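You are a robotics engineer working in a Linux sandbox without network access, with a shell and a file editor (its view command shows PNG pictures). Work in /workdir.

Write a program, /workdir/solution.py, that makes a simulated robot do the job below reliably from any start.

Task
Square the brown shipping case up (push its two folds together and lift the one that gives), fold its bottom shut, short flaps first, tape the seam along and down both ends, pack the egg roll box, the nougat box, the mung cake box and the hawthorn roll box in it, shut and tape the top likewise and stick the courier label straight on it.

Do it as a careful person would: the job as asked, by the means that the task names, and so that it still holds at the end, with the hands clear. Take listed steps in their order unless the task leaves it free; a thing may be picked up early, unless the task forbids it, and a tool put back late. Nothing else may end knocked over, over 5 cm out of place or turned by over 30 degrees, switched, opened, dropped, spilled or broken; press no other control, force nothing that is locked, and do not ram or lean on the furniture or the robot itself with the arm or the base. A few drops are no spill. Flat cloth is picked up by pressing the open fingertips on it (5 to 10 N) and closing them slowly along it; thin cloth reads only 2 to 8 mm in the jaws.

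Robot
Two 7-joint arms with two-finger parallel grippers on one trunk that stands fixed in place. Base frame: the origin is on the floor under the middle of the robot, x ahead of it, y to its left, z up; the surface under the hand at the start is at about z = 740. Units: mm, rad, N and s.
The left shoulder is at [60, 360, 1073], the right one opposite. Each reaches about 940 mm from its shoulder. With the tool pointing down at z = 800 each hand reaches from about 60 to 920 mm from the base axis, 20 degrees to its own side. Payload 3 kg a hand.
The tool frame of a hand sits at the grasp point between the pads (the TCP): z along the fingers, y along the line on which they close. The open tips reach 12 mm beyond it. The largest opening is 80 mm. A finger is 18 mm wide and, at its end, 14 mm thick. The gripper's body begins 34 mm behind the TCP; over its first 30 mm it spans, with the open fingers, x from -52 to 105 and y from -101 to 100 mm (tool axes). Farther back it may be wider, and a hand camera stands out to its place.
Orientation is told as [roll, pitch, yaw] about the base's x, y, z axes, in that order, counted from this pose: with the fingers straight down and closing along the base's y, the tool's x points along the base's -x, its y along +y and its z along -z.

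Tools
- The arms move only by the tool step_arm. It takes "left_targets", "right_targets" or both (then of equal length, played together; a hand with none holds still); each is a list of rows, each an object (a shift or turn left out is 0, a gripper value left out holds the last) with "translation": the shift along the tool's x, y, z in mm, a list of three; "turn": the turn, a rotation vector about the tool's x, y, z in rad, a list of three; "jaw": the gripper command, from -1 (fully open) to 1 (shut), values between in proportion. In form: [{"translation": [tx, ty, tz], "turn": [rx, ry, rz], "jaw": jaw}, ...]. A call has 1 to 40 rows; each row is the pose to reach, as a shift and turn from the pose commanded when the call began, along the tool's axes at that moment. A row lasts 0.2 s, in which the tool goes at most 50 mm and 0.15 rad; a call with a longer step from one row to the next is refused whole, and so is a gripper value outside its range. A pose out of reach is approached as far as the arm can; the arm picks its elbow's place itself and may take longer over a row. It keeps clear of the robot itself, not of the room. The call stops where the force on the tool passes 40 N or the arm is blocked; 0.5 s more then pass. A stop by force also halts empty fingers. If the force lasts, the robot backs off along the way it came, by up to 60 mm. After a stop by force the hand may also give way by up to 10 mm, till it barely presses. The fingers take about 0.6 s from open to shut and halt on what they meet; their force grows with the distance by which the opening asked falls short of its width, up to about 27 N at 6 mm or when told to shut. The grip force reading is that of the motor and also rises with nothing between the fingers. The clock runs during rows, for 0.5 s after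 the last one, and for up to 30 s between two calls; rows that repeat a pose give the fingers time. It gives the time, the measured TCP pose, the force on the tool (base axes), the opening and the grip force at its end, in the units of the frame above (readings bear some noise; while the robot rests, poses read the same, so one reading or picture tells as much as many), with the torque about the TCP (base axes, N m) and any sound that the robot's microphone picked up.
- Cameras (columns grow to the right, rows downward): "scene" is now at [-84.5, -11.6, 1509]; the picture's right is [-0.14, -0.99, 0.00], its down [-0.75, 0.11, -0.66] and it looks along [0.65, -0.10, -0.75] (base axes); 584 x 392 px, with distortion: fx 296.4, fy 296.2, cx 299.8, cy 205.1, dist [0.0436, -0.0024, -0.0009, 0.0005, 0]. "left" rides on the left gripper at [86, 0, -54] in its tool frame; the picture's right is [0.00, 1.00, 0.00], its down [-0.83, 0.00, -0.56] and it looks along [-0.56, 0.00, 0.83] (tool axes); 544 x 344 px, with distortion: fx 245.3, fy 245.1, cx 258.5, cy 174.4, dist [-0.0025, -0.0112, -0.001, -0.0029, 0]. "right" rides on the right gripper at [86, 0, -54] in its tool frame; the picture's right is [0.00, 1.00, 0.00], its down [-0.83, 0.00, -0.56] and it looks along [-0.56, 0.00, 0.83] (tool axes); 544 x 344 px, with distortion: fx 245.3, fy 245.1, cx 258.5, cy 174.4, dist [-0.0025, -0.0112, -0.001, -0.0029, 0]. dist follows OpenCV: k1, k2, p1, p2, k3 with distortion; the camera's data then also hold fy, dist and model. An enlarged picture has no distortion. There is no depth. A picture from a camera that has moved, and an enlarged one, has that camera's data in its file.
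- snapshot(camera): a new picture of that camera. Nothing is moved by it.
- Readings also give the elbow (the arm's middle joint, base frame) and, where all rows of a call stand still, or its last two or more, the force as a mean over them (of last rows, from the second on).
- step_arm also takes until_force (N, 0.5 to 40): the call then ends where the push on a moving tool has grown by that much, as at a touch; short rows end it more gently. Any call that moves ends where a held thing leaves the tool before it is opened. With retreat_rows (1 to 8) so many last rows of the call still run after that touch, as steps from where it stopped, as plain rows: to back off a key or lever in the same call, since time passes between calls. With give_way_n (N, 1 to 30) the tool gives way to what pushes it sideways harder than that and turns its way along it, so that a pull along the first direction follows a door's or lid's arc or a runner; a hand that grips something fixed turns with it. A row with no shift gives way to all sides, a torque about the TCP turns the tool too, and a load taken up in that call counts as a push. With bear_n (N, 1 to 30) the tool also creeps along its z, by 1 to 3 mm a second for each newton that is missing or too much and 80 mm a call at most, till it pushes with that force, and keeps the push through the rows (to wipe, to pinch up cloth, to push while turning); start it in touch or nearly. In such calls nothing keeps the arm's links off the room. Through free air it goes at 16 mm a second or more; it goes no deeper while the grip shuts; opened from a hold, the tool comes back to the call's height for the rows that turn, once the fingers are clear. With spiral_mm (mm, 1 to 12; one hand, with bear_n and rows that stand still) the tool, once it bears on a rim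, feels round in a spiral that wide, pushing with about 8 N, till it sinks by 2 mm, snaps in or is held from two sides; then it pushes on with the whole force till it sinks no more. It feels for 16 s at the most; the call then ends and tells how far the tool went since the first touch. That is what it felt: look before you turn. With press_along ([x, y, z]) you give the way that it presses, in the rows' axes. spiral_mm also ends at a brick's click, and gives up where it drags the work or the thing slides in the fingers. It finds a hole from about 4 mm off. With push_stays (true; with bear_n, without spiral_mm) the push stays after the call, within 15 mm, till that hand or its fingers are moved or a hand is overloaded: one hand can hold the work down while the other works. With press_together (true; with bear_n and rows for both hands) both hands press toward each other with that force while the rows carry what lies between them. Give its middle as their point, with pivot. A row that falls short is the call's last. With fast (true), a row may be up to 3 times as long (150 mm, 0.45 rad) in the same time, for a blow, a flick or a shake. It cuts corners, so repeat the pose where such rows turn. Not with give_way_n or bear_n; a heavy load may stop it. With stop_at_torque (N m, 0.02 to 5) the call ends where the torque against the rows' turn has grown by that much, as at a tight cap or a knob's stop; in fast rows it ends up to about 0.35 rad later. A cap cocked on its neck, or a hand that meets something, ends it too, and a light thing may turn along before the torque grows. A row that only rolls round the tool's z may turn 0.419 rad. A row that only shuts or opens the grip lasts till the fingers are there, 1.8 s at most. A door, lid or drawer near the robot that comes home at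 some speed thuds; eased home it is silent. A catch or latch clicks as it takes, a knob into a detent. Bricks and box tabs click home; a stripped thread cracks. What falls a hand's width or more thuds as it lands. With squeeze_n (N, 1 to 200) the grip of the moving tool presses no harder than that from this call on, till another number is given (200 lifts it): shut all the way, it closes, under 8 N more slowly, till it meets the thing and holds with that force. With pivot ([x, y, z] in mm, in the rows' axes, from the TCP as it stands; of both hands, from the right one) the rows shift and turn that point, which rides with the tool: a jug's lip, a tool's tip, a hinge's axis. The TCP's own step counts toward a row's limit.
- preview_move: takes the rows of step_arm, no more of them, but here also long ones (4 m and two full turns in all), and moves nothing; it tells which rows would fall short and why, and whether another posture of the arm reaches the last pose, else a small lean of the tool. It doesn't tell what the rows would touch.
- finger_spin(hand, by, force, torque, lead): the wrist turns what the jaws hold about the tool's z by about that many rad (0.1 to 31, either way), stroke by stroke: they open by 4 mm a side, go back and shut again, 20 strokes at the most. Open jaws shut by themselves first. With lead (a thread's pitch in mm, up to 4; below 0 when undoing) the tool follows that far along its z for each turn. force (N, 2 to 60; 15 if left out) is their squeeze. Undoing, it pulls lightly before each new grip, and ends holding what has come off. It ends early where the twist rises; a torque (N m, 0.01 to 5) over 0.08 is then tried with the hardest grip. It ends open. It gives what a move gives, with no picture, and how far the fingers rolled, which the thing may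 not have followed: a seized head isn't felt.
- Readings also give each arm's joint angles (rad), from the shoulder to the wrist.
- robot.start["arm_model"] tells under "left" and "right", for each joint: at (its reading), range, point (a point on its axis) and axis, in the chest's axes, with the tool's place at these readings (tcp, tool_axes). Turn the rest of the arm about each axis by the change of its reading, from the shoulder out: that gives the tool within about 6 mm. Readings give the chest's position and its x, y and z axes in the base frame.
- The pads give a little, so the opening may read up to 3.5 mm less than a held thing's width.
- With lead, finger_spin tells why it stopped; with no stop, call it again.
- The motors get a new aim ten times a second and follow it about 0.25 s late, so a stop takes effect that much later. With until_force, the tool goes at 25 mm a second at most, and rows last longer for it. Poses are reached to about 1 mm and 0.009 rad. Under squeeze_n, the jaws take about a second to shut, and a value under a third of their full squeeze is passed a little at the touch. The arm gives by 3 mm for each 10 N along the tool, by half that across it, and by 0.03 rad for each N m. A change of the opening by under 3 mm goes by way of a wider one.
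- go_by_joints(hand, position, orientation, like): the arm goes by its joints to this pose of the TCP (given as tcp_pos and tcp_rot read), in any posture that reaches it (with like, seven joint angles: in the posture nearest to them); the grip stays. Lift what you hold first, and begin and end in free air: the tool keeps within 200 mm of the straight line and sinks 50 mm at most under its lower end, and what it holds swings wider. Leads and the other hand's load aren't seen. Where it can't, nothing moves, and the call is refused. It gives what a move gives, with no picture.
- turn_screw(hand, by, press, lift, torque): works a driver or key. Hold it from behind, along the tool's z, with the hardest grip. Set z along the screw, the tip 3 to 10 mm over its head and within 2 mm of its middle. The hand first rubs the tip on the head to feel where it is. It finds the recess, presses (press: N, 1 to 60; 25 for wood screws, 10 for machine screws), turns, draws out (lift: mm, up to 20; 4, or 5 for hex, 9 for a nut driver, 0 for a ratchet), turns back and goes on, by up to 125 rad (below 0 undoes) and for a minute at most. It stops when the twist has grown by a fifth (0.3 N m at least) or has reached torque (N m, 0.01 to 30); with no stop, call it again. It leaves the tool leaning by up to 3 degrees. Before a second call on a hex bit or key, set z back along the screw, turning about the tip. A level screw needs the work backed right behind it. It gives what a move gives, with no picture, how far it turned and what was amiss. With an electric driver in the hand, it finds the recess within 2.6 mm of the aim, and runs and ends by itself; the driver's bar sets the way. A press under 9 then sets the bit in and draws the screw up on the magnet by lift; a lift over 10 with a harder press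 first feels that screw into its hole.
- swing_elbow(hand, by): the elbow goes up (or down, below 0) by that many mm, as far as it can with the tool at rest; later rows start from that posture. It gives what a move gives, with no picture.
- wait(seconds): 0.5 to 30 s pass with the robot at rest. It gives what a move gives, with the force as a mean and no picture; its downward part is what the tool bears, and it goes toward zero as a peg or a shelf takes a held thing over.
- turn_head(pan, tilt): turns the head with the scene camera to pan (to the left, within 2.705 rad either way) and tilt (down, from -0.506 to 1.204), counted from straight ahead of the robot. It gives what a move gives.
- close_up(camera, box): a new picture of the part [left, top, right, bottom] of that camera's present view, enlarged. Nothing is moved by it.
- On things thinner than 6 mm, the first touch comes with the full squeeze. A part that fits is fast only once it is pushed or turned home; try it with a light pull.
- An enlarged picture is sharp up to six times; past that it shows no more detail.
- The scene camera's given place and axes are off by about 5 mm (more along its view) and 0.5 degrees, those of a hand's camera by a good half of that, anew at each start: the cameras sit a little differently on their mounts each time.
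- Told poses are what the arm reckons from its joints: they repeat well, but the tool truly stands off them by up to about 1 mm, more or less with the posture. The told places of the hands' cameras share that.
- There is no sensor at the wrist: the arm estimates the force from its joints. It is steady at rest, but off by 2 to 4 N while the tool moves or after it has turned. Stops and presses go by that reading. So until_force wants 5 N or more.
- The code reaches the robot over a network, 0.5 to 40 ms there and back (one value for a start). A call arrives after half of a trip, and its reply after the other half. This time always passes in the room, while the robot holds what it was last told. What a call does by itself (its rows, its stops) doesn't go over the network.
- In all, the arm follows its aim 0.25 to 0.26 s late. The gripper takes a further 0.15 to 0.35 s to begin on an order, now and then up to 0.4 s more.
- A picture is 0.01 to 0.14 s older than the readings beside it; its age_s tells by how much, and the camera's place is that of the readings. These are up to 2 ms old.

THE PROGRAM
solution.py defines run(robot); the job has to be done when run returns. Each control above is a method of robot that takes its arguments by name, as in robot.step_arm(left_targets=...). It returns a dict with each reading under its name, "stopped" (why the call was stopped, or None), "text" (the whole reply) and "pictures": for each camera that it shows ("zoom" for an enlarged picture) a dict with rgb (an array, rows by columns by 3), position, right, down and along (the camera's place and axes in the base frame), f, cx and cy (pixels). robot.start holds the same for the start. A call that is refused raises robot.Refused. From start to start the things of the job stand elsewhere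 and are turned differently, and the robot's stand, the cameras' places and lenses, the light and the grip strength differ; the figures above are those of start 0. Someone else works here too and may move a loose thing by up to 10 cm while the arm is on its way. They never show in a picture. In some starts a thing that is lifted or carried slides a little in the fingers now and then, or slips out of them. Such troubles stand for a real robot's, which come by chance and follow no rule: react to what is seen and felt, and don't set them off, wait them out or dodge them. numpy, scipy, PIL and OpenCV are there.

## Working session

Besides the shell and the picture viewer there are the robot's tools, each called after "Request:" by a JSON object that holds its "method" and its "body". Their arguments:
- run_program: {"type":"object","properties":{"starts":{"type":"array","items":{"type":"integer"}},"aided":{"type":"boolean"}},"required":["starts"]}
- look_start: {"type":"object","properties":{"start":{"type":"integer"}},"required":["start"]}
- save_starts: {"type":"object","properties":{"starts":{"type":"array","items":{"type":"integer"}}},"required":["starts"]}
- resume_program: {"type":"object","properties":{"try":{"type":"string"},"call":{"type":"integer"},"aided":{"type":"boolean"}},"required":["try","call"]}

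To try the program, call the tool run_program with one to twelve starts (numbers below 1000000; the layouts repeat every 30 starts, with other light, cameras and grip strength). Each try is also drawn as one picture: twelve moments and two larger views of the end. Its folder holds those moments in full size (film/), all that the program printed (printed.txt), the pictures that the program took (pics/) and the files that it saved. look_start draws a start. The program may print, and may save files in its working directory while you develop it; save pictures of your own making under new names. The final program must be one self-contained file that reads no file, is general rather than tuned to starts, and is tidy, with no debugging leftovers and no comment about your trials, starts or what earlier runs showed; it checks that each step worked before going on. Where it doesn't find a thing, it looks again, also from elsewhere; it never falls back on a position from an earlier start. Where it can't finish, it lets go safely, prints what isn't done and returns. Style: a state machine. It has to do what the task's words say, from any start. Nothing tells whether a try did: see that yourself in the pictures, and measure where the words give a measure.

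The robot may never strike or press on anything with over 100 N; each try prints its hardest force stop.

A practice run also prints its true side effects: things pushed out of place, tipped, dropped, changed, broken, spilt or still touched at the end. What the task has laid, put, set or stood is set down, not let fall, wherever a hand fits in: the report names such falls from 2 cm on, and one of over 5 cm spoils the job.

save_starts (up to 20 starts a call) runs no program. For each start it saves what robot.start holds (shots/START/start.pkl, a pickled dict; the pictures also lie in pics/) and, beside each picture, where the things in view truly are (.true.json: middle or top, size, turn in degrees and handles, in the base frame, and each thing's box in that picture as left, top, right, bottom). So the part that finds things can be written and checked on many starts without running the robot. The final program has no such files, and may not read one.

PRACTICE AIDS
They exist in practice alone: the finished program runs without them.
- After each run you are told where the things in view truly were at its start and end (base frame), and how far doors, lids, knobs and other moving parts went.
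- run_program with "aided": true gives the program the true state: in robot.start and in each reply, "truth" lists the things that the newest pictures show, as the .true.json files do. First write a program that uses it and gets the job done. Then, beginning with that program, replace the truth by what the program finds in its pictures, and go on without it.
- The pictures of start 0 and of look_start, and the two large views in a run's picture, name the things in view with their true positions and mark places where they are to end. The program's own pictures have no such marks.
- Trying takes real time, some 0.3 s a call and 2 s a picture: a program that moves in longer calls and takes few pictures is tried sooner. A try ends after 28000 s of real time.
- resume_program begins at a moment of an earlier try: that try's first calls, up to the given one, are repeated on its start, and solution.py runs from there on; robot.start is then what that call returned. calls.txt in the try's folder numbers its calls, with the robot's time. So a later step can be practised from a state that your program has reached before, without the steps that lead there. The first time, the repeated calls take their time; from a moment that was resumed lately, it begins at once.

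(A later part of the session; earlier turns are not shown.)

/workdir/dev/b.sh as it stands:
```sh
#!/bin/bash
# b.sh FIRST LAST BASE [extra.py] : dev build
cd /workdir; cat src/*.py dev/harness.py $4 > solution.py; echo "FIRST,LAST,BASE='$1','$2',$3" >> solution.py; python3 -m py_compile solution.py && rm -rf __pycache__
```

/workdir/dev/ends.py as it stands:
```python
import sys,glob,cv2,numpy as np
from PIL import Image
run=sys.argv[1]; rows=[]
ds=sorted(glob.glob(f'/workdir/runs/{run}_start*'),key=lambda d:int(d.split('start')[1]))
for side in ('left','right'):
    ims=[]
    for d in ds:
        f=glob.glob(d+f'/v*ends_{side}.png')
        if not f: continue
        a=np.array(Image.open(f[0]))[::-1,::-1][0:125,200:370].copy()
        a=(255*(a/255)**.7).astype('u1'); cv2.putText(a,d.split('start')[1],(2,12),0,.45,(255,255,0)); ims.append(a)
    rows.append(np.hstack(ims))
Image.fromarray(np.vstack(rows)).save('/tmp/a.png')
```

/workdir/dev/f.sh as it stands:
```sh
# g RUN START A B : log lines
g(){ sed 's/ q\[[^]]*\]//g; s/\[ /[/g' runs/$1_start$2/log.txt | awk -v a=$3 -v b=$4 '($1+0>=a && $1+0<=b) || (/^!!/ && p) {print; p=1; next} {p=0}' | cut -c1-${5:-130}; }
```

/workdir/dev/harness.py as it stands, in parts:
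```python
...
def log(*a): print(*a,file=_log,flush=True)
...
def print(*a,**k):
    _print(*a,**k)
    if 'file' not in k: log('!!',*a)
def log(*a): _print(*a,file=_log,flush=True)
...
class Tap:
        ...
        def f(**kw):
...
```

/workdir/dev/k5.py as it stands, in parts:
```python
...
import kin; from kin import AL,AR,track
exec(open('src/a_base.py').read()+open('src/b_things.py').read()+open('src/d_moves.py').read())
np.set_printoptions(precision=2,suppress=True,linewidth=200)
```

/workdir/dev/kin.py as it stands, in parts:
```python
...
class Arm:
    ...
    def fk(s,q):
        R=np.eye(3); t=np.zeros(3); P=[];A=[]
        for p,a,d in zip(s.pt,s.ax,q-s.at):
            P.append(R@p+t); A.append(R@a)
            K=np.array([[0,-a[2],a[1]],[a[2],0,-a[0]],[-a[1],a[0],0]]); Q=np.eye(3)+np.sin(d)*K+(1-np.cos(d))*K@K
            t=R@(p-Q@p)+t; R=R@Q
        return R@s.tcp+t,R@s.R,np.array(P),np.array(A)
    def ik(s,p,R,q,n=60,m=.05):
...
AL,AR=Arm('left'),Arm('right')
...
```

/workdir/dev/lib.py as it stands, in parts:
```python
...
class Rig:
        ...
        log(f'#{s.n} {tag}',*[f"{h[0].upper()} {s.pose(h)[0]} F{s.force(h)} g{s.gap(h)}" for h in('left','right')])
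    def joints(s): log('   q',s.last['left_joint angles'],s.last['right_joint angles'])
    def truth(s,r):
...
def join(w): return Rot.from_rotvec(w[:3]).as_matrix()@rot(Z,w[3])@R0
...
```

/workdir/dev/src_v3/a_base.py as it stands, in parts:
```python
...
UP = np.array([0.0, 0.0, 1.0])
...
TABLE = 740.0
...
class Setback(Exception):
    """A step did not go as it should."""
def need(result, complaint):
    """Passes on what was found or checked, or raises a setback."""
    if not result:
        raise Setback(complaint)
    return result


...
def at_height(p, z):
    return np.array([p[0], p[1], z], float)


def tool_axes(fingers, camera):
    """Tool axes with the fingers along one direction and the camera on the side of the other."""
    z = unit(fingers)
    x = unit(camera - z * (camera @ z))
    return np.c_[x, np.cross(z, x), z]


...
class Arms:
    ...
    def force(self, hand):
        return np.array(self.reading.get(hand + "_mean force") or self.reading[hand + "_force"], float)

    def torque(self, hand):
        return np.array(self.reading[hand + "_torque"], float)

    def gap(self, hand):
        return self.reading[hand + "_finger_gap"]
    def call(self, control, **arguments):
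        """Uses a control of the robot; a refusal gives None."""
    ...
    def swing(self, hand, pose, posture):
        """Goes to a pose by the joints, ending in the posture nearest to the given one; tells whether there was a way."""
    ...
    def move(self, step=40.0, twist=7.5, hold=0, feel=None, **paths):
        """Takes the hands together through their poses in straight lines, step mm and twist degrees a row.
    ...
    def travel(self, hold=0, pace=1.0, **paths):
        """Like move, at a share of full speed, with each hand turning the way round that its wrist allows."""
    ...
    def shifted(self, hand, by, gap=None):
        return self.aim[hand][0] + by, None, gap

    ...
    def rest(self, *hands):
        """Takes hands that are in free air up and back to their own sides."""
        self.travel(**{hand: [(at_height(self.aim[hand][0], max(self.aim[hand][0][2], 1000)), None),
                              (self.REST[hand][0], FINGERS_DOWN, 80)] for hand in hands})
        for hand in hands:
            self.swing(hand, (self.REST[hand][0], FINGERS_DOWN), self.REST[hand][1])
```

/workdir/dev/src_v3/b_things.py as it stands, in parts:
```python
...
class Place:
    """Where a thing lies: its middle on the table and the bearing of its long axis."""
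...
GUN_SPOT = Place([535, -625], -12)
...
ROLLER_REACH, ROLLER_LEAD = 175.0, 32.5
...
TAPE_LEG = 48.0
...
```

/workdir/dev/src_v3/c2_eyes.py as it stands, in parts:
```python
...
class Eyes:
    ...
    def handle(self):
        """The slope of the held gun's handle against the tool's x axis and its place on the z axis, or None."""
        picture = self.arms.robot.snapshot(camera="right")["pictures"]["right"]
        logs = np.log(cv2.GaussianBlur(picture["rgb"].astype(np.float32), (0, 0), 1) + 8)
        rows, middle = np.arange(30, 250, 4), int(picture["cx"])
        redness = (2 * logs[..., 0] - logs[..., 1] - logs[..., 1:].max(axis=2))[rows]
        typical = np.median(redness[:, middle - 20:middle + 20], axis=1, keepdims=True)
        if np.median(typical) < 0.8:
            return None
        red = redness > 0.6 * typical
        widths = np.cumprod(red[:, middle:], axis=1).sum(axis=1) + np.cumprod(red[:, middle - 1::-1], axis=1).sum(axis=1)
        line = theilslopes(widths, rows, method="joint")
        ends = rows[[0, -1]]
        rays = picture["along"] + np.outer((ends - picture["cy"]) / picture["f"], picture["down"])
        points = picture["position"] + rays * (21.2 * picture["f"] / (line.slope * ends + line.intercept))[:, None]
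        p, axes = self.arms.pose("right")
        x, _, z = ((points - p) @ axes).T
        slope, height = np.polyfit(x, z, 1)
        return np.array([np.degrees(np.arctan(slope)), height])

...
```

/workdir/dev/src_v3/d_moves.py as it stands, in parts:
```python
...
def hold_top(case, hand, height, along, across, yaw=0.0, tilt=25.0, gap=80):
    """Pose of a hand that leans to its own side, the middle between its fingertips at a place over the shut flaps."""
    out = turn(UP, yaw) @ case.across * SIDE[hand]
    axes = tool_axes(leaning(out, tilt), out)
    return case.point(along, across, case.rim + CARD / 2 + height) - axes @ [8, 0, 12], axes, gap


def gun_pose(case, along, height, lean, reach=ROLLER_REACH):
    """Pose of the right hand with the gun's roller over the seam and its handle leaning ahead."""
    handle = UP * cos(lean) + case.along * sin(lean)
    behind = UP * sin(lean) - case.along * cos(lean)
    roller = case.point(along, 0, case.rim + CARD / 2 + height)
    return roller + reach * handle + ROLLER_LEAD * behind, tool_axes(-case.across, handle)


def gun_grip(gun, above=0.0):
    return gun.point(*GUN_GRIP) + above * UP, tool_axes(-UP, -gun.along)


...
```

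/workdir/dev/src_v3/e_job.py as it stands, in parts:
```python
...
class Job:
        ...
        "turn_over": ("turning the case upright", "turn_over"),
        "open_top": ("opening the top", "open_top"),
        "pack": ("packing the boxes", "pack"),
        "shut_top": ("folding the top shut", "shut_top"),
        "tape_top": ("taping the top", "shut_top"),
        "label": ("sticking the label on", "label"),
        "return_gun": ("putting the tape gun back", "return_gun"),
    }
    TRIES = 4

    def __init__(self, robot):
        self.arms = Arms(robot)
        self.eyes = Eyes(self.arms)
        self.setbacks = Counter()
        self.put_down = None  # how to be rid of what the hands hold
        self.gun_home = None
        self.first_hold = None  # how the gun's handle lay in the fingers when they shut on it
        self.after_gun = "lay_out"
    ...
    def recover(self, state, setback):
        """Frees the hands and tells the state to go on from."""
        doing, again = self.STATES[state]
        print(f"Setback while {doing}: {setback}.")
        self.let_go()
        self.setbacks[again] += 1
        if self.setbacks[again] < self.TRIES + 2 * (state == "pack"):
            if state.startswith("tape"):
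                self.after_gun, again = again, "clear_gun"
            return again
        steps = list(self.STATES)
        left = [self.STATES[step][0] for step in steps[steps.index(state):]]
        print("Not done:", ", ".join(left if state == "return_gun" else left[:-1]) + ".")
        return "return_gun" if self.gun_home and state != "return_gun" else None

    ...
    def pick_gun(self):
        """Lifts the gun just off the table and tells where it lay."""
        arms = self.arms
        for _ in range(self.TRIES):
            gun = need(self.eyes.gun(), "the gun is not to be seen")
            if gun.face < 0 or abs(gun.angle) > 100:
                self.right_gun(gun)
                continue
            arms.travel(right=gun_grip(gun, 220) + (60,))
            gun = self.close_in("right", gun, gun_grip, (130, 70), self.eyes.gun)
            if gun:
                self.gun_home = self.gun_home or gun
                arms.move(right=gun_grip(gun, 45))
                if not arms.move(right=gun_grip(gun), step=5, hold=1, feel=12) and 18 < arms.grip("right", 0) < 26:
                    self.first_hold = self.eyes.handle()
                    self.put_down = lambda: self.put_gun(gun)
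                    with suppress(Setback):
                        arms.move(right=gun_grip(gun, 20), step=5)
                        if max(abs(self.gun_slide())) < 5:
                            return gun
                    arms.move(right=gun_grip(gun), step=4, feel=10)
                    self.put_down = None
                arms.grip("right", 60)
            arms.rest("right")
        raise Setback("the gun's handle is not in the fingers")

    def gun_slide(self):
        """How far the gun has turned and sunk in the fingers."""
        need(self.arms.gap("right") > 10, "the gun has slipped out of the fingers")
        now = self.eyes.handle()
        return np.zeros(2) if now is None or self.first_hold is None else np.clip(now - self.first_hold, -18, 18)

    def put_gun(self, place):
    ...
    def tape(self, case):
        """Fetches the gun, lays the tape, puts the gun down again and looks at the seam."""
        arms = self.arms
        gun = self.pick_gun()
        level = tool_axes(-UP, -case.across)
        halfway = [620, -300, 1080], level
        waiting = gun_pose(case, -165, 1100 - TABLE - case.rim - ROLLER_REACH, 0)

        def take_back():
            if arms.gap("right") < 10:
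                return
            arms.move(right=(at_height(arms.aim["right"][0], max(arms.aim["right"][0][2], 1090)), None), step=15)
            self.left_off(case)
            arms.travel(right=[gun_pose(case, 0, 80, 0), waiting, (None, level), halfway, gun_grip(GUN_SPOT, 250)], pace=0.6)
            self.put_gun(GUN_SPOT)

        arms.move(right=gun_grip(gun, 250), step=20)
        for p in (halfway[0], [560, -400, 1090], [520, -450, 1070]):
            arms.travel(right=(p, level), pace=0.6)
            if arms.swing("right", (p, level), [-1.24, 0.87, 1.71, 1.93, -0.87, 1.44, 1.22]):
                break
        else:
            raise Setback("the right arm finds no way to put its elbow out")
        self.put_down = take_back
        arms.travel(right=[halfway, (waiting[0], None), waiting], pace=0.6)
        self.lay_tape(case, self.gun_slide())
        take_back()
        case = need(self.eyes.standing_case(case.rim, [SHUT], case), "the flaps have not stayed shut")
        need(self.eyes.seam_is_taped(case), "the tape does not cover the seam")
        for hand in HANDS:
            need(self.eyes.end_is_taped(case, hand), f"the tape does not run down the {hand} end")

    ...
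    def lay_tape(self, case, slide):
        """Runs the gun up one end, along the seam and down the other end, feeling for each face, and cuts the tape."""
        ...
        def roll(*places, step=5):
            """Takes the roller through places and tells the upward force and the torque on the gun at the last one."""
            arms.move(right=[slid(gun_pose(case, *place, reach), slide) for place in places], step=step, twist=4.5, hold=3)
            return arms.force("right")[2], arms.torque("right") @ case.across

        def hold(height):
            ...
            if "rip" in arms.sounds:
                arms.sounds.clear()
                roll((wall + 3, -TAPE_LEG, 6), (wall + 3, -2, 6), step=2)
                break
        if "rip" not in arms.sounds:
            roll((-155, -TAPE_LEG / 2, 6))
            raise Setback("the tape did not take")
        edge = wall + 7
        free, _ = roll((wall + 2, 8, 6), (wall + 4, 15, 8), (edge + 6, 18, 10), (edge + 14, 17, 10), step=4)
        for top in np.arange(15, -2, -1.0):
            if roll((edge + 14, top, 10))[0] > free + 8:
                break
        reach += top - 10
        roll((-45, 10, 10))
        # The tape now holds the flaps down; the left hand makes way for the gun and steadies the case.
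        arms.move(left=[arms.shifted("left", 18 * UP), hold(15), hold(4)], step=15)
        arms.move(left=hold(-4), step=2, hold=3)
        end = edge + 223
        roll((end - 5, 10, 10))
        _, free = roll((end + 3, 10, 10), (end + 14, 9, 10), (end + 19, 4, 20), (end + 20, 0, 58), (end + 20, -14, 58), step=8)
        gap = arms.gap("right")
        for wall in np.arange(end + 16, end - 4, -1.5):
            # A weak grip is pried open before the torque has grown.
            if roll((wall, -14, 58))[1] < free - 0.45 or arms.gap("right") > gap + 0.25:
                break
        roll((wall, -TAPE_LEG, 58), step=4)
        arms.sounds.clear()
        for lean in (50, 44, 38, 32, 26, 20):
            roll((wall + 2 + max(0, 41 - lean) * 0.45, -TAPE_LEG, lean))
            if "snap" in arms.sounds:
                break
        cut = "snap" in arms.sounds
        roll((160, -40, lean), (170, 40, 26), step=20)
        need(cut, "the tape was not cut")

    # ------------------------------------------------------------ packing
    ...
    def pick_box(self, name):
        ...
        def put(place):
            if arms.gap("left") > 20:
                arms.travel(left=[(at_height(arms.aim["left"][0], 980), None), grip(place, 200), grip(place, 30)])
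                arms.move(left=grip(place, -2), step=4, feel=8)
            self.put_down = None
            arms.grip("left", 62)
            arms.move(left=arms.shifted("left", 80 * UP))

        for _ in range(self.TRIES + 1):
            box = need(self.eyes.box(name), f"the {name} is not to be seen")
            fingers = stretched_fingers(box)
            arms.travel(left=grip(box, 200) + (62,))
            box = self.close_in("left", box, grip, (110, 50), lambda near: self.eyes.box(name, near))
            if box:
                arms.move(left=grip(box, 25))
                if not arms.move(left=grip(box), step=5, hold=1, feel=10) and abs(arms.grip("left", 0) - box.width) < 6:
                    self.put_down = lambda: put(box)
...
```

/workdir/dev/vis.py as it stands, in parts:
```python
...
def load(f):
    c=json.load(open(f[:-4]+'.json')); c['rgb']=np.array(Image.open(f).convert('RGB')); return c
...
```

```bash
cd /workdir
cat > dev/y2.py <<'E'
def setup(job):
    def lay_out():
        a=job.arms; e=job.eyes; tap=job.tap
        case=Place([468,-160],-120,rim=177)
        def el(tag,r): log(tag,a.reading['right_elbow'],np.round(a.reading['right_joint angles'],2),a.reading['time_s'],job.gun_slide(),r and r['text'][:200].replace('\n',' | '))
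        a.travel(left=hold_top(case,'left',100,40,0,26)); a.move(left=hold_top(case,'left',0,40,0,26))
        gun=job.pick_gun(); level=tool_axes(-UP,-case.across); halfway=[620,-300,1080],level
        a.move(right=gun_grip(gun,250),step=20); el('up',None)
        for by in (-30,-40):
            el(f'by {by}',a.call('swing_elbow',hand='right',by=by))
        a.travel(right=halfway,pace=.6); el('halfway',None)
        for by in (-30,-40,-40):
            if a.reading['right_elbow'][2]>1300: el(f'by {by}',a.call('swing_elbow',hand='right',by=by))
        if a.reading['right_elbow'][1]<-450:
            waiting=gun_pose(case,-165,1100-TABLE-case.rim-ROLLER_REACH,0)
            a.travel(right=[(waiting[0],None),waiting],pace=.6); el('waiting',None)
            a.move(left=a.shifted('left',60*UP)); a.rest('left')
            for rim in (177,103.7):
                case.rim=rim
                for pl in ((-45,30,10),(100,10,10),(131,0,58),(131,0,78),(120,-14,78),(120,-48,78),(120,-48,38),(170,40,26)):
                    a.move(right=gun_pose(case,*pl),step=20,twist=4.5); log(pl,np.round(a.reading['right_joint angles'],2),a.reading['right_elbow'])
                a.move(right=(at_height(a.aim['right'][0],1090),None)); case.rim=177; a.travel(right=gun_pose(case,0,80,0),pace=.6)
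            a.travel(right=[waiting,(None,level),halfway,gun_grip(GUN_SPOT,250)],pace=.6)
        job.put_gun(GUN_SPOT)
    job.lay_out=lay_out
E
dev/b.sh begin none 0 dev/y2.py
```

```text
(no output)
```

Request:
{"method": "run_program", "body": {"starts": [15], "aided": true}}

```text
start 15: the program ran to its end; ended at 137 s after 92 calls; force stops 0; side effects: none; picture: runs/074_start15/film.png
truly, at the start (base frame, mm): brown shipping case middle [456.0, -35.0, 742.0], turned -85.0 degrees; egg roll box middle [571.0, 351.0, 767.0], turned -60.0 degrees; brown shipping case inside top [411.0, -39.0, 818.0], turned -85.0 degrees; nougat box middle [496.0, 313.0, 763.0], turned -65.0 degrees; mung cake box middle [624.0, 245.0, 765.0], turned -66.0 degrees; hawthorn roll box middle [549.0, 207.0, 766.0], turned -61.0 degrees; courier label middle [672.0, 4.0, 815.0], turned -101.0 degrees; brown shipping case back top flap middle [558.0, -176.0, 751.0], turned to 0.0 degrees (shut 90.0, open 0.0); brown shipping case back wall middle [470.0, -184.0, 751.0], turned to 178.0 degrees (shut 90.0, open 0.0); green order tray middle [560.0, 279.0, 746.0], turned -153.0 degrees; brown shipping case back bottom flap middle [381.0, -193.0, 751.0], turned to 0.0 degrees (shut 90.0, open 0.0); brown shipping case front top flap middle [544.0, -27.0, 742.0], turned to 0.0 degrees (shut 90.0, open 0.0); brown shipping case left top flap middle [537.0, 8.0, 748.0], turned to 0.0 degrees (shut 90.0, open 0.0); brown shipping case left wall middle [452.0, 0.0, 748.0], turned to 2.0 degrees (shut 90.0, open 0.0); brown shipping case front bottom flap middle [367.0, -43.0, 742.0], turned to 0.0 degrees (shut 90.0, open 0.0); shipping case leaflet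 middle [796.0, -310.0, 873.0], turned -91.0 degrees
truly, at the end (base frame, mm): brown shipping case middle [456.0, -35.0, 742.0], turned -85.0 degrees; egg roll box middle [571.0, 351.0, 767.0], turned -60.0 degrees; brown shipping case inside top [411.0, -39.0, 818.0], turned -85.0 degrees; nougat box middle [496.0, 313.0, 763.0], turned -65.0 degrees; mung cake box middle [624.0, 245.0, 765.0], turned -66.0 degrees; hawthorn roll box middle [549.0, 207.0, 766.0], turned -61.0 degrees; courier label middle [672.0, 4.0, 815.0], turned -101.0 degrees; red tape gun middle [498.0, -626.0, 769.0], turned -12.0 degrees; green order tray middle [560.0, 279.0, 746.0], turned -153.0 degrees; brown shipping case right bottom flap middle [389.0, -227.0, 744.0], turned to -0.0 degrees (shut 90.0, open 0.0); brown shipping case right wall middle [473.0, -219.0, 744.0], turned to 2.0 degrees (shut 90.0, open 0.0); brown shipping case back bottom flap middle [381.0, -193.0, 751.0], turned to 0.0 degrees (shut 90.0, open 0.0); brown shipping case back wall middle [470.0, -184.0, 751.0], turned to 178.0 degrees (shut 90.0, open 0.0); brown shipping case right top flap middle [558.0, -211.0, 744.0], turned to -0.0 degrees (shut 90.0, open 0.0); brown shipping case back top flap middle [558.0, -176.0, 751.0], turned to 0.0 degrees (shut 90.0, open 0.0); brown shipping case left wall middle [452.0, 0.0, 748.0], turned to 2.0 degrees (shut 90.0, open 0.0)
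truly, parts that move: brown shipping case back top flap turns from 90 (shut) to 0 (open) degrees: 0 at the start, 0 to 0 on the way, 0 at the end; brown shipping case back wall turns from 90 (shut) to 0 (open) degrees: 178 at the start, 178 to 178 on the way, 178 at the end; brown shipping case back bottom flap turns from 90 (shut) to 0 (open) degrees: 0 at the start, 0 to 0 on the way, 0 at the end; brown shipping case front top flap turns from 90 (shut) to 0 (open) degrees: 0 at the start, 0 to 0 on the way, 0 at the end; brown shipping case left top flap turns from 90 (shut) to 0 (open) degrees: 0 at the start, 0 to 0 on the way, 0 at the end; brown shipping case left wall turns from 90 (shut) to 0 (open) degrees: 2 at the start, 2 to 2 on the way, 2 at the end; brown shipping case front bottom flap turns from 90 (shut) to 0 (open) degrees: 0 at the start, 0 to 0 on the way, 0 at the end; brown shipping case right bottom flap turns from 90 (shut) to 0 (open) degrees: -0 at the start, -0 to -0 on the way, -0 at the end
```

```bash
cd /workdir && grep -vE "^[0-9]+ (SEE|MOVED|rest|close_in|pick_gun|put_gun)" runs/074_start15/log.txt | cut -c1-260 | grep -vE "^[0-9]+ lay_out R.*\] $" | head -60
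```

```text
== begin from call 0 t 0.0
1 begin  
== clear_gun from call 4 t 5.5
28 lay_out L[ 449.9 -194.7 1033.5] F[-1. 0. 1.] g80.0 q[ 0.4 0.4 0.7 1.8 -0.8 0.9 1.4] 
29 lay_out L[ 450. -194.5 933. ] F[-1. -1. 1.] g80.0 q[ 0.5 0.5 0.6 1.8 -0.9 0.8 1.6] 
up [93.0, -388.9, 1397.2] [-0.5 -0.1 -0.1  2.4 -0.   0.9 -0.4] 50.7 [-1.1  0.6] None
by -30 [30.0, -493.9, 1370.0] [ 0.7 -0.4 -1.3  2.3 -0.5  1.  -0. ] 52.9 [-1.   0.4] time_s: 52.9 | left_tcp_pos: [450.0, -194.9, 933.0] | left_tcp_rot: [-0.002, -0.435, -0.064] | left_force: [1.7, -0.8, 0.8] | left_torque: [0.14, 0.22, -0.16] | left_finger_gap
by -40 [1.9, -554.1, 1329.0] [ 0.9 -0.7 -1.4  2.3 -0.7  1.1  0.1] 54.0 [-1.3  0.4] time_s: 54.0 | left_tcp_pos: [450.0, -194.8, 933.0] | left_tcp_rot: [-0.002, -0.435, -0.064] | left_force: [-0.7, -2.5, 1.9] | left_torque: [0.45, -0.08, -0.06] | left_finger_ga
halfway [163.0, -415.2, 1377.9] [ 1.9 -0.2 -1.7  2.  -0.2  1.1  0.8] 57.7 [-1.7  0.1] None
by -30 [179.0, -479.1, 1353.0] [ 1.9 -0.5 -1.6  2.  -0.5  1.2  1. ] 58.8 [-9.   1.2] time_s: 58.8 | left_tcp_pos: [450.7, -193.2, 934.3] | left_tcp_rot: [-0.004, -0.436, -0.063] | left_force: [1.4, -2.0, 1.3] | left_torque: [0.11, 0.09, -0.11] | left_finger_ga
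by -40 [197.1, -523.8, 1320.0] [ 1.9 -0.7 -1.5  1.9 -0.7  1.3  1.1] 59.9 [-9.3  1.6] time_s: 59.9 | left_tcp_pos: [449.9, -194.9, 933.1] | left_tcp_rot: [-0.002, -0.435, -0.065] | left_force: [-1.0, 0.4, -2.3] | left_torque: [0.02, -0.2, -0.09] | left_finger_g
by -40 [213.0, -554.1, 1286.9] [ 1.9 -0.9 -1.4  1.9 -0.9  1.4  1.2] 60.9 [-9.7  1.6] time_s: 60.9 | left_tcp_pos: [449.9, -194.9, 933.1] | left_tcp_rot: [-0.002, -0.435, -0.065] | left_force: [-0.4, -0.8, -1.0] | left_torque: [0.03, -0.14, -0.03] | left_finger
waiting [383.0, -398.1, 1104.0] [ 2.8 -1.4 -1.6  1.2  0.1  1.8  1.5] 68.2 [-8.6 -0.8] None
58 lay_out L[ 450. -194.5 993.1] F[ 0. -2. -0.] g80.0 q[ 0.5 0.4 0.6 1.8 -0.8 0.9 1.5] 
(-45, 30, 10) [ 2.3 -1.4 -1.6  1.8  0.1  1.7  1.4] [322.1, -548.2, 1121.1]
(100, 10, 10) [ 1.8 -1.4 -1.6  2.1  0.1  1.8  1.4] [224.0, -639.0, 1114.9]
(131, 0, 58) [ 1.4 -1.4 -1.7  2.2 -0.   2.1  0.4] [101.9, -681.0, 1119.1]
(131, 0, 78) [ 1.4 -1.4 -1.8  2.2 -0.2  2.1 -0.1] [84.0, -685.1, 1096.1]
(120, -14, 78) [ 1.4 -1.4 -1.8  2.2 -0.2  2.1 -0.1] [98.9, -682.1, 1108.8]
(120, -48, 78) [ 1.5 -1.4 -1.9  2.2 -0.2  2.1 -0.2] [104.9, -683.0, 1095.1]
(120, -48, 38) [ 1.6 -1.1 -1.8  2.2  0.1  2.   0.4] [164.1, -639.0, 1207.0]
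(170, 40, 26) [ 1.5 -0.9 -1.6  2.2  0.3  2.1  0.7] [129.9, -614.1, 1266.2]
(-45, 30, 10) [ 2.4 -1.  -1.9  1.8  0.4  1.8  1. ] [320.1, -504.1, 1207.9]
(100, 10, 10) [ 2.  -0.9 -1.9  2.1  0.3  1.9  0.8] [240.1, -569.0, 1247.9]
(131, 0, 58) [ 1.6 -1.2 -1.9  2.2 -0.1  2.   0. ] [137.1, -661.1, 1172.9]
(131, 0, 78) [ 1.5 -1.4 -1.9  2.2 -0.3  2.1 -0.3] [113.0, -679.9, 1114.1]
(120, -14, 78) [ 1.5 -1.4 -2.   2.2 -0.3  2.  -0.3] [124.1, -679.1, 1105.9]
(120, -48, 78) [ 1.6 -1.4 -2.   2.1 -0.3  2.  -0.3] [132.0, -678.0, 1090.2]
(120, -48, 38) [ 1.8 -1.1 -1.9  2.2 -0.   1.9  0.3] [187.9, -637.9, 1187.0]
(170, 40, 26) [ 1.6 -0.9 -1.8  2.2  0.2  2.1  0.5] [152.0, -612.0, 1258.9]
== end at call 91 t 137.5 {}
END {'name': 'courier label', 'centre': [672.0, 4.0, 815.0], 'size': [60.0, 90.0, 0.0], 'yaw': -101.0, 'tilt': 0, 'foot_top_z': [814.0, 816.0]} {'name': 'brown shipping case', 'centre': [456.0, -35.0, 742.0], 'size': [220.0, 101.0, 4.0], 'yaw': -85.0, 'tilt': 
```

```bash
cd /workdir && cat > /tmp/k.py <<'E'
import sys; sys.path.insert(0,'dev')
from kin import *
src=''.join(open(f'src/{n}.py').read() for n in ('a_base','b_things','d_moves')); G={}; exec(src,G)
case=G['Place']([468,-160],-120,rim=177); lev=G['tool_axes'](-Z,-case.across)
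for x in (620,650,670):
    p=np.array([x,-300,1080.]); A,ok=AR.ik(p,lev,[-0.1,0.1,0.2,2,0,1.1,0.62]); print(x,'A',A,AR.fk(A)[2][3].round())
    for seed in ([-.6,.2,.75,1.9,-.15,1.1,.7],[-.9,.3,1.1,1.9,-.3,1.15,.8],[-1.24,0.87,1.71,1.93,-0.87,1.44,1.22]):
        B,ok=AR.ik(p,lev,seed); print('  ',ok,B,AR.fk(B)[2][3].round(),'sink',max(1080-AR.fk(A+(B-A)*k)[0][2] for k in np.linspace(0,1,9)).round())
E
python3 /tmp/k.py; sed -n 132,136p runs/073_start15/calls.txt | cut -c1-150
```

```text
620 A [-0.09  0.04  0.2   2.   -0.01  1.11  0.64] [ 155. -352. 1385.]
   True [-0.65  0.05  0.77  2.   -0.04  1.11  0.66] [ 156. -360. 1385.] sink 1.0
   True [-1.06  0.1   1.2   2.   -0.11  1.11  0.71] [ 158. -377. 1384.] sink 9.0
   True [-1.24  0.87  1.71  1.93 -0.87  1.44  1.22] [ 214. -555. 1285.] sink 131.0
650 A [-0.09  0.13  0.2   1.88 -0.03  1.13  0.65] [ 183. -355. 1376.]
   True [-0.61  0.17  0.75  1.88 -0.13  1.14  0.71] [ 186. -379. 1374.] sink 4.0
   True [-0.92  0.27  1.11  1.88 -0.26  1.16  0.81] [ 191. -410. 1368.] sink 19.0
   True [-1.14  0.87  1.63  1.82 -0.88  1.45  1.18] [ 236. -542. 1280.] sink 115.0
670 A [-0.09  0.19  0.2   1.8  -0.04  1.15  0.65] [ 201. -356. 1368.]
   True [-0.58  0.25  0.74  1.8  -0.18  1.16  0.74] [ 205. -388. 1364.] sink 6.0
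   True [-0.85  0.35  1.07  1.79 -0.33  1.19  0.84] [ 211. -422. 1356.] sink 22.0
   True [-1.06  0.87  1.57  1.74 -0.88  1.46  1.16] [ 250. -531. 1276.] sink 105.0
132 274.1 s step_arm
133 277.9 s step_arm
134 281.3 s go_by_joints
135 288.6 s step_arm
136 288.7 s snapshot
```

```bash
cd /workdir && python3 - <<'E'
def edit(p,*pairs):
    s=open(p).read()
    for a,b in pairs:
        assert s.count(a)==1,(s.count(a),a); s=s.replace(a,b)
    open(p,'w').write(s)
edit('src/e_job.py',
('''    TRIES = 4
''','''    TRIES = 6
'''),
("self.TRIES + 2 * (state == \"pack\")","self.TRIES"),
("range(self.TRIES + 1)","range(self.TRIES)"),
("halfway = [620, -300, 1080], level","halfway = [650, -300, 1080], level"),
('''        for p in (halfway[0], [560, -400, 1090], [520, -450, 1070]):
            arms.travel(right=(p, level), pace=0.6)
            if arms.swing("right", (p, level), [-1.24, 0.87, 1.71, 1.93, -0.87, 1.44, 1.22]):
                break
        else:
            raise Setback("the right arm finds no way to put its elbow out")
        self.put_down = take_back
        arms.travel(right=[halfway, (waiting[0], None), waiting], pace=0.6)
        self.lay_tape(case, self.gun_slide())
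        take_back()
''','''        arms.travel(right=halfway, pace=0.6)
        # With its elbow out, the right arm clears the left one.
        arms.swing("right", halfway, [-0.92, 0.27, 1.11, 1.88, -0.26, 1.16, 0.81])
        arms.call("swing_elbow", hand="right", by=-88)
        need(arms.reading["right_elbow"][1] < -500, "the right elbow does not go out")
        self.put_down = take_back
        arms.travel(right=[(waiting[0], None), waiting], pace=0.6)
        slide = self.gun_slide()
        need(max(abs(slide)) < 13, "the gun has slid too far in the fingers")
        self.lay_tape(case, slide)
        take_back()
        need("snap" in arms.sounds, "the tape was not cut")
'''),
('''tells the upward force and the torque on the gun at the last one."""''','''tells the force on the gun at the last one."""'''),
('''            return arms.force("right")[2], arms.torque("right") @ case.across
''','''            return arms.force("right")
'''),
('''        free, _ = roll((wall + 2, 8, 6)''','''        free = roll((wall + 2, 8, 6)'''),
('''            if roll((edge + 14, top, 10))[0] > free + 8:''','''            if (roll((edge + 14, top, 10)) - free) @ UP > 8:'''),
('''        _, free = roll((end + 3, 10, 10), (end + 14, 9, 10), (end + 19, 4, 20), (end + 20, 0, 58), (end + 20, -14, 58), step=8)
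        gap = arms.gap("right")
        for wall in np.arange(end + 16, end - 4, -1.5):
            # A weak grip is pried open before the torque has grown.
            if roll((wall, -14, 58))[1] < free - 0.45 or arms.gap("right") > gap + 0.25:
                break
        roll((wall, -TAPE_LEG, 58), step=4)
        arms.sounds.clear()
        for lean in (50, 44, 38, 32, 26, 20):
            roll((wall + 2 + max(0, 41 - lean) * 0.45, -TAPE_LEG, lean))
            if "snap" in arms.sounds:
                break
        cut = "snap" in arms.sounds
        roll((160, -40, lean), (170, 40, 26), step=20)
        need(cut, "the tape was not cut")
''','''        # The gun leans far over for this end, so that the push has little leverage to pry the fingers open.
        free = roll((end + 3, 10, 10), (end + 14, 9, 10), (end + 19, 4, 20), (end + 22, 0, 76), (end + 22, -14, 76), step=8)
        gap = arms.gap("right")
        arms.sounds.clear()
        for wall in np.arange(end + 19, end - 4, -1.5):
            push = (roll((wall, -14, 76)) - free) @ case.along
            if "rip" in arms.sounds or push > 10 or arms.gap("right") > gap + 0.7:
                break
        roll((wall - 1.5, -14, 76), (wall - 1.5, -TAPE_LEG, 76), step=4)
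        arms.sounds.clear()
        for lean in (50, 44, 38, 32, 26, 20):
            roll((wall + 0.5 + max(0, 41 - lean) * 0.45, -TAPE_LEG, lean))
            if "snap" in arms.sounds:
                break
        roll((160, -40, lean), (170, 40, 26), step=20)
'''))
edit('src/a_base.py',('''    def torque(self, hand):
        return np.array(self.reading[hand + "_torque"], float)

''',''))
edit('src/c2_eyes.py',
('''        rows, middle = np.arange(30, 250, 4), int(picture["cx"])
''','''        rows, middle = np.arange(30, 310, 4), int(picture["cx"])
        # A part of the handle that has come too close to the lens shows black.
        light = logs[rows, middle, 0]
        rows = rows[light > light.max() - 1][1:55]
'''),
('''        if np.median(typical) < 0.8:''','''        if len(rows) < 6 or np.median(typical) < 0.6:'''))
E
cat > /tmp/h.py <<'E'
import pickle,glob,numpy as np,types
src=''.join(open(f).read() for f in sorted(glob.glob('src/*.py'))); G={}; exec(src,G)
np.set_printoptions(precision=1,suppress=True)
for d in sorted(glob.glob('runs/073_start*')):
    out=[]
    for f in sorted(glob.glob(d+'/d*handle*')):
        x=pickle.load(open(f,'rb')); rb=types.SimpleNamespace(start=x['reading'],snapshot=lambda camera:{'pictures':{'right':x['pic']}})
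        out.append(G['Eyes'](G['Arms'](rb)).handle())
    out=np.array(out); print(d[9:],np.median(out,0),out.min(0),out.max(0)) if 'start15' not in d else print(*out)
E
python3 /tmp/h.py; for s in 2 3 6 10 12 13 14 16 17; do echo -n "s$s: "; grep -E "SEE is_packed" runs/073_start$s/log.txt | sed -E 's/.*box (True|False) true/\1/; s/ \[\]//; s/\. / /g; s/\.0//g' | tr '\n' '|'; echo; done; grep -E "MOVED" runs/073_start*/log.txt | grep -vE "tape gun|MOVED case " | awk '$0 !~ /, (7[6-9][0-9]|8[0-9][0-9])\.0\] [-0-9.]+ tilt/ || 1' | grep -E "tray|feeder|leaflet" | cut -c9-150 | head
```

```text
start10 [-1.3 -9.9] [ -5.5 -19.2] [ 9.8 -9. ]
start12 [ -1.4 -11.2] [ -2.9 -14.1] [ -1.  -10.5]
start13 [ -1.6 -10.4] [ -2.2 -13. ] [-0.4 -9.3]
start14 [-2.4 -8.7] [ -3.1 -11.4] [-1.3 -8. ]
[ -1.8 -11.7] [ -1.8 -11.6] [ -1.6 -11.7] [ -1.5 -11.9] [ -1.7 -11.6] [-10.5 -13.7] [-13.  -10.8] [ -1.5 -12.4] [ -1.6 -12.2] [-15.1 -17.3] [-18.1 -15.2] [ -1.6 -12.4] [ -1.7 -12. ] [ -2.7 -11.8] [ -1.5 -12. ] [ -1.6 -11.9] [ -8.5 -14.5] [-10.9 -11.1] [ -1.5 -12.4] [ -1.6 -12.2] [ -2.3 -11.8]
start16 [ -1.6 -11.1] [ -2.3 -14.3] [ -0.1 -10.9]
start17 [ -1.9 -11.2] [ -2.8 -13.2] [ -1.  -10.4]
start2 [-1.9 -3.8] [-2.2 -5.8] [-0.1 -2.9]
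start3 [-1.7 -9.7] [ -2.4 -12.3] [-0.1 -8.6]
start6 [-2.6 -7.7] [ -3.  -11.9] [-0.9 -7.1]
s2: True[ 497 -112 149.] tilt0 z[747, 785]|True[ 448 -191 148.] tilt0 z[747, 783]|True[ 499 -110 150.] tilt0 z[785, 815]|True[ 449 -188 146.] tilt0 z[783, 817]|
s3: True[ 502 -110 -32.] tilt0 z[747, 785]|True[ 453 -188 -32.] tilt0 z[747, 783]|True[ 500 -104 -32.] tilt0 z[785, 815]|True[ 446 -180 -32.] tilt0 z[783, 817]|
s6: True[ 490 -121 -32.] tilt0 z[747, 785]|True[ 442 -201 -31.] tilt0 z[747, 783]|True[ 495 -116 148.] tilt0 z[785, 815]|True[ 451 -204 148.] tilt0 z[783, 817]|
s10: True[ 492 -120 -31.] tilt0 z[747, 785]|True[ 444 -199 -32.] tilt0 z[747, 783]|True[ 495 -118 -31.] tilt0 z[785, 815]|True[ 444 -196 -32.] tilt0 z[783, 817]|
s12: True[ 493 -122 -33.] tilt0 z[747, 785]|True[ 443 -199 -33.] tilt0 z[747, 783]|True[ 495 -119 -32.] tilt0 z[785, 815]|True[ 445 -199 -33.] tilt0 z[783, 817]|
s13: True[ 493 -110 151.] tilt0 z[747, 785]|True[ 447 -192 148.] tilt0 z[747, 783]|True[ 498 -111 146.] tilt0 z[785, 815]|True[ 450 -188 149.] tilt0 z[783, 817]|
s14: True[ 501 -114 147.] tilt0 z[747, 785]|True[ 451 -192 148.] tilt0 z[747, 783]|True[ 498 -110 148.] tilt0 z[785, 815]|True[ 446 -187 150.] tilt0 z[783, 817]|
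s16: True[ 496 -113 -32.] tilt0 z[747, 785]|True[ 445 -194 -32.] tilt0 z[747, 783]|True[ 498 -113 -32.] tilt0 z[785, 815]|True[ 452 -193 -32.] tilt0 z[783, 817]|
s17: True[ 497 -112 -31.] tilt0 z[747, 785]|True[ 450 -188 -31.] tilt0 z[747, 783]|True[ 500 -109 -31.] tilt0 z[785, 815]|True[ 452 -188 -32.] tilt0 z[783, 817]|
```

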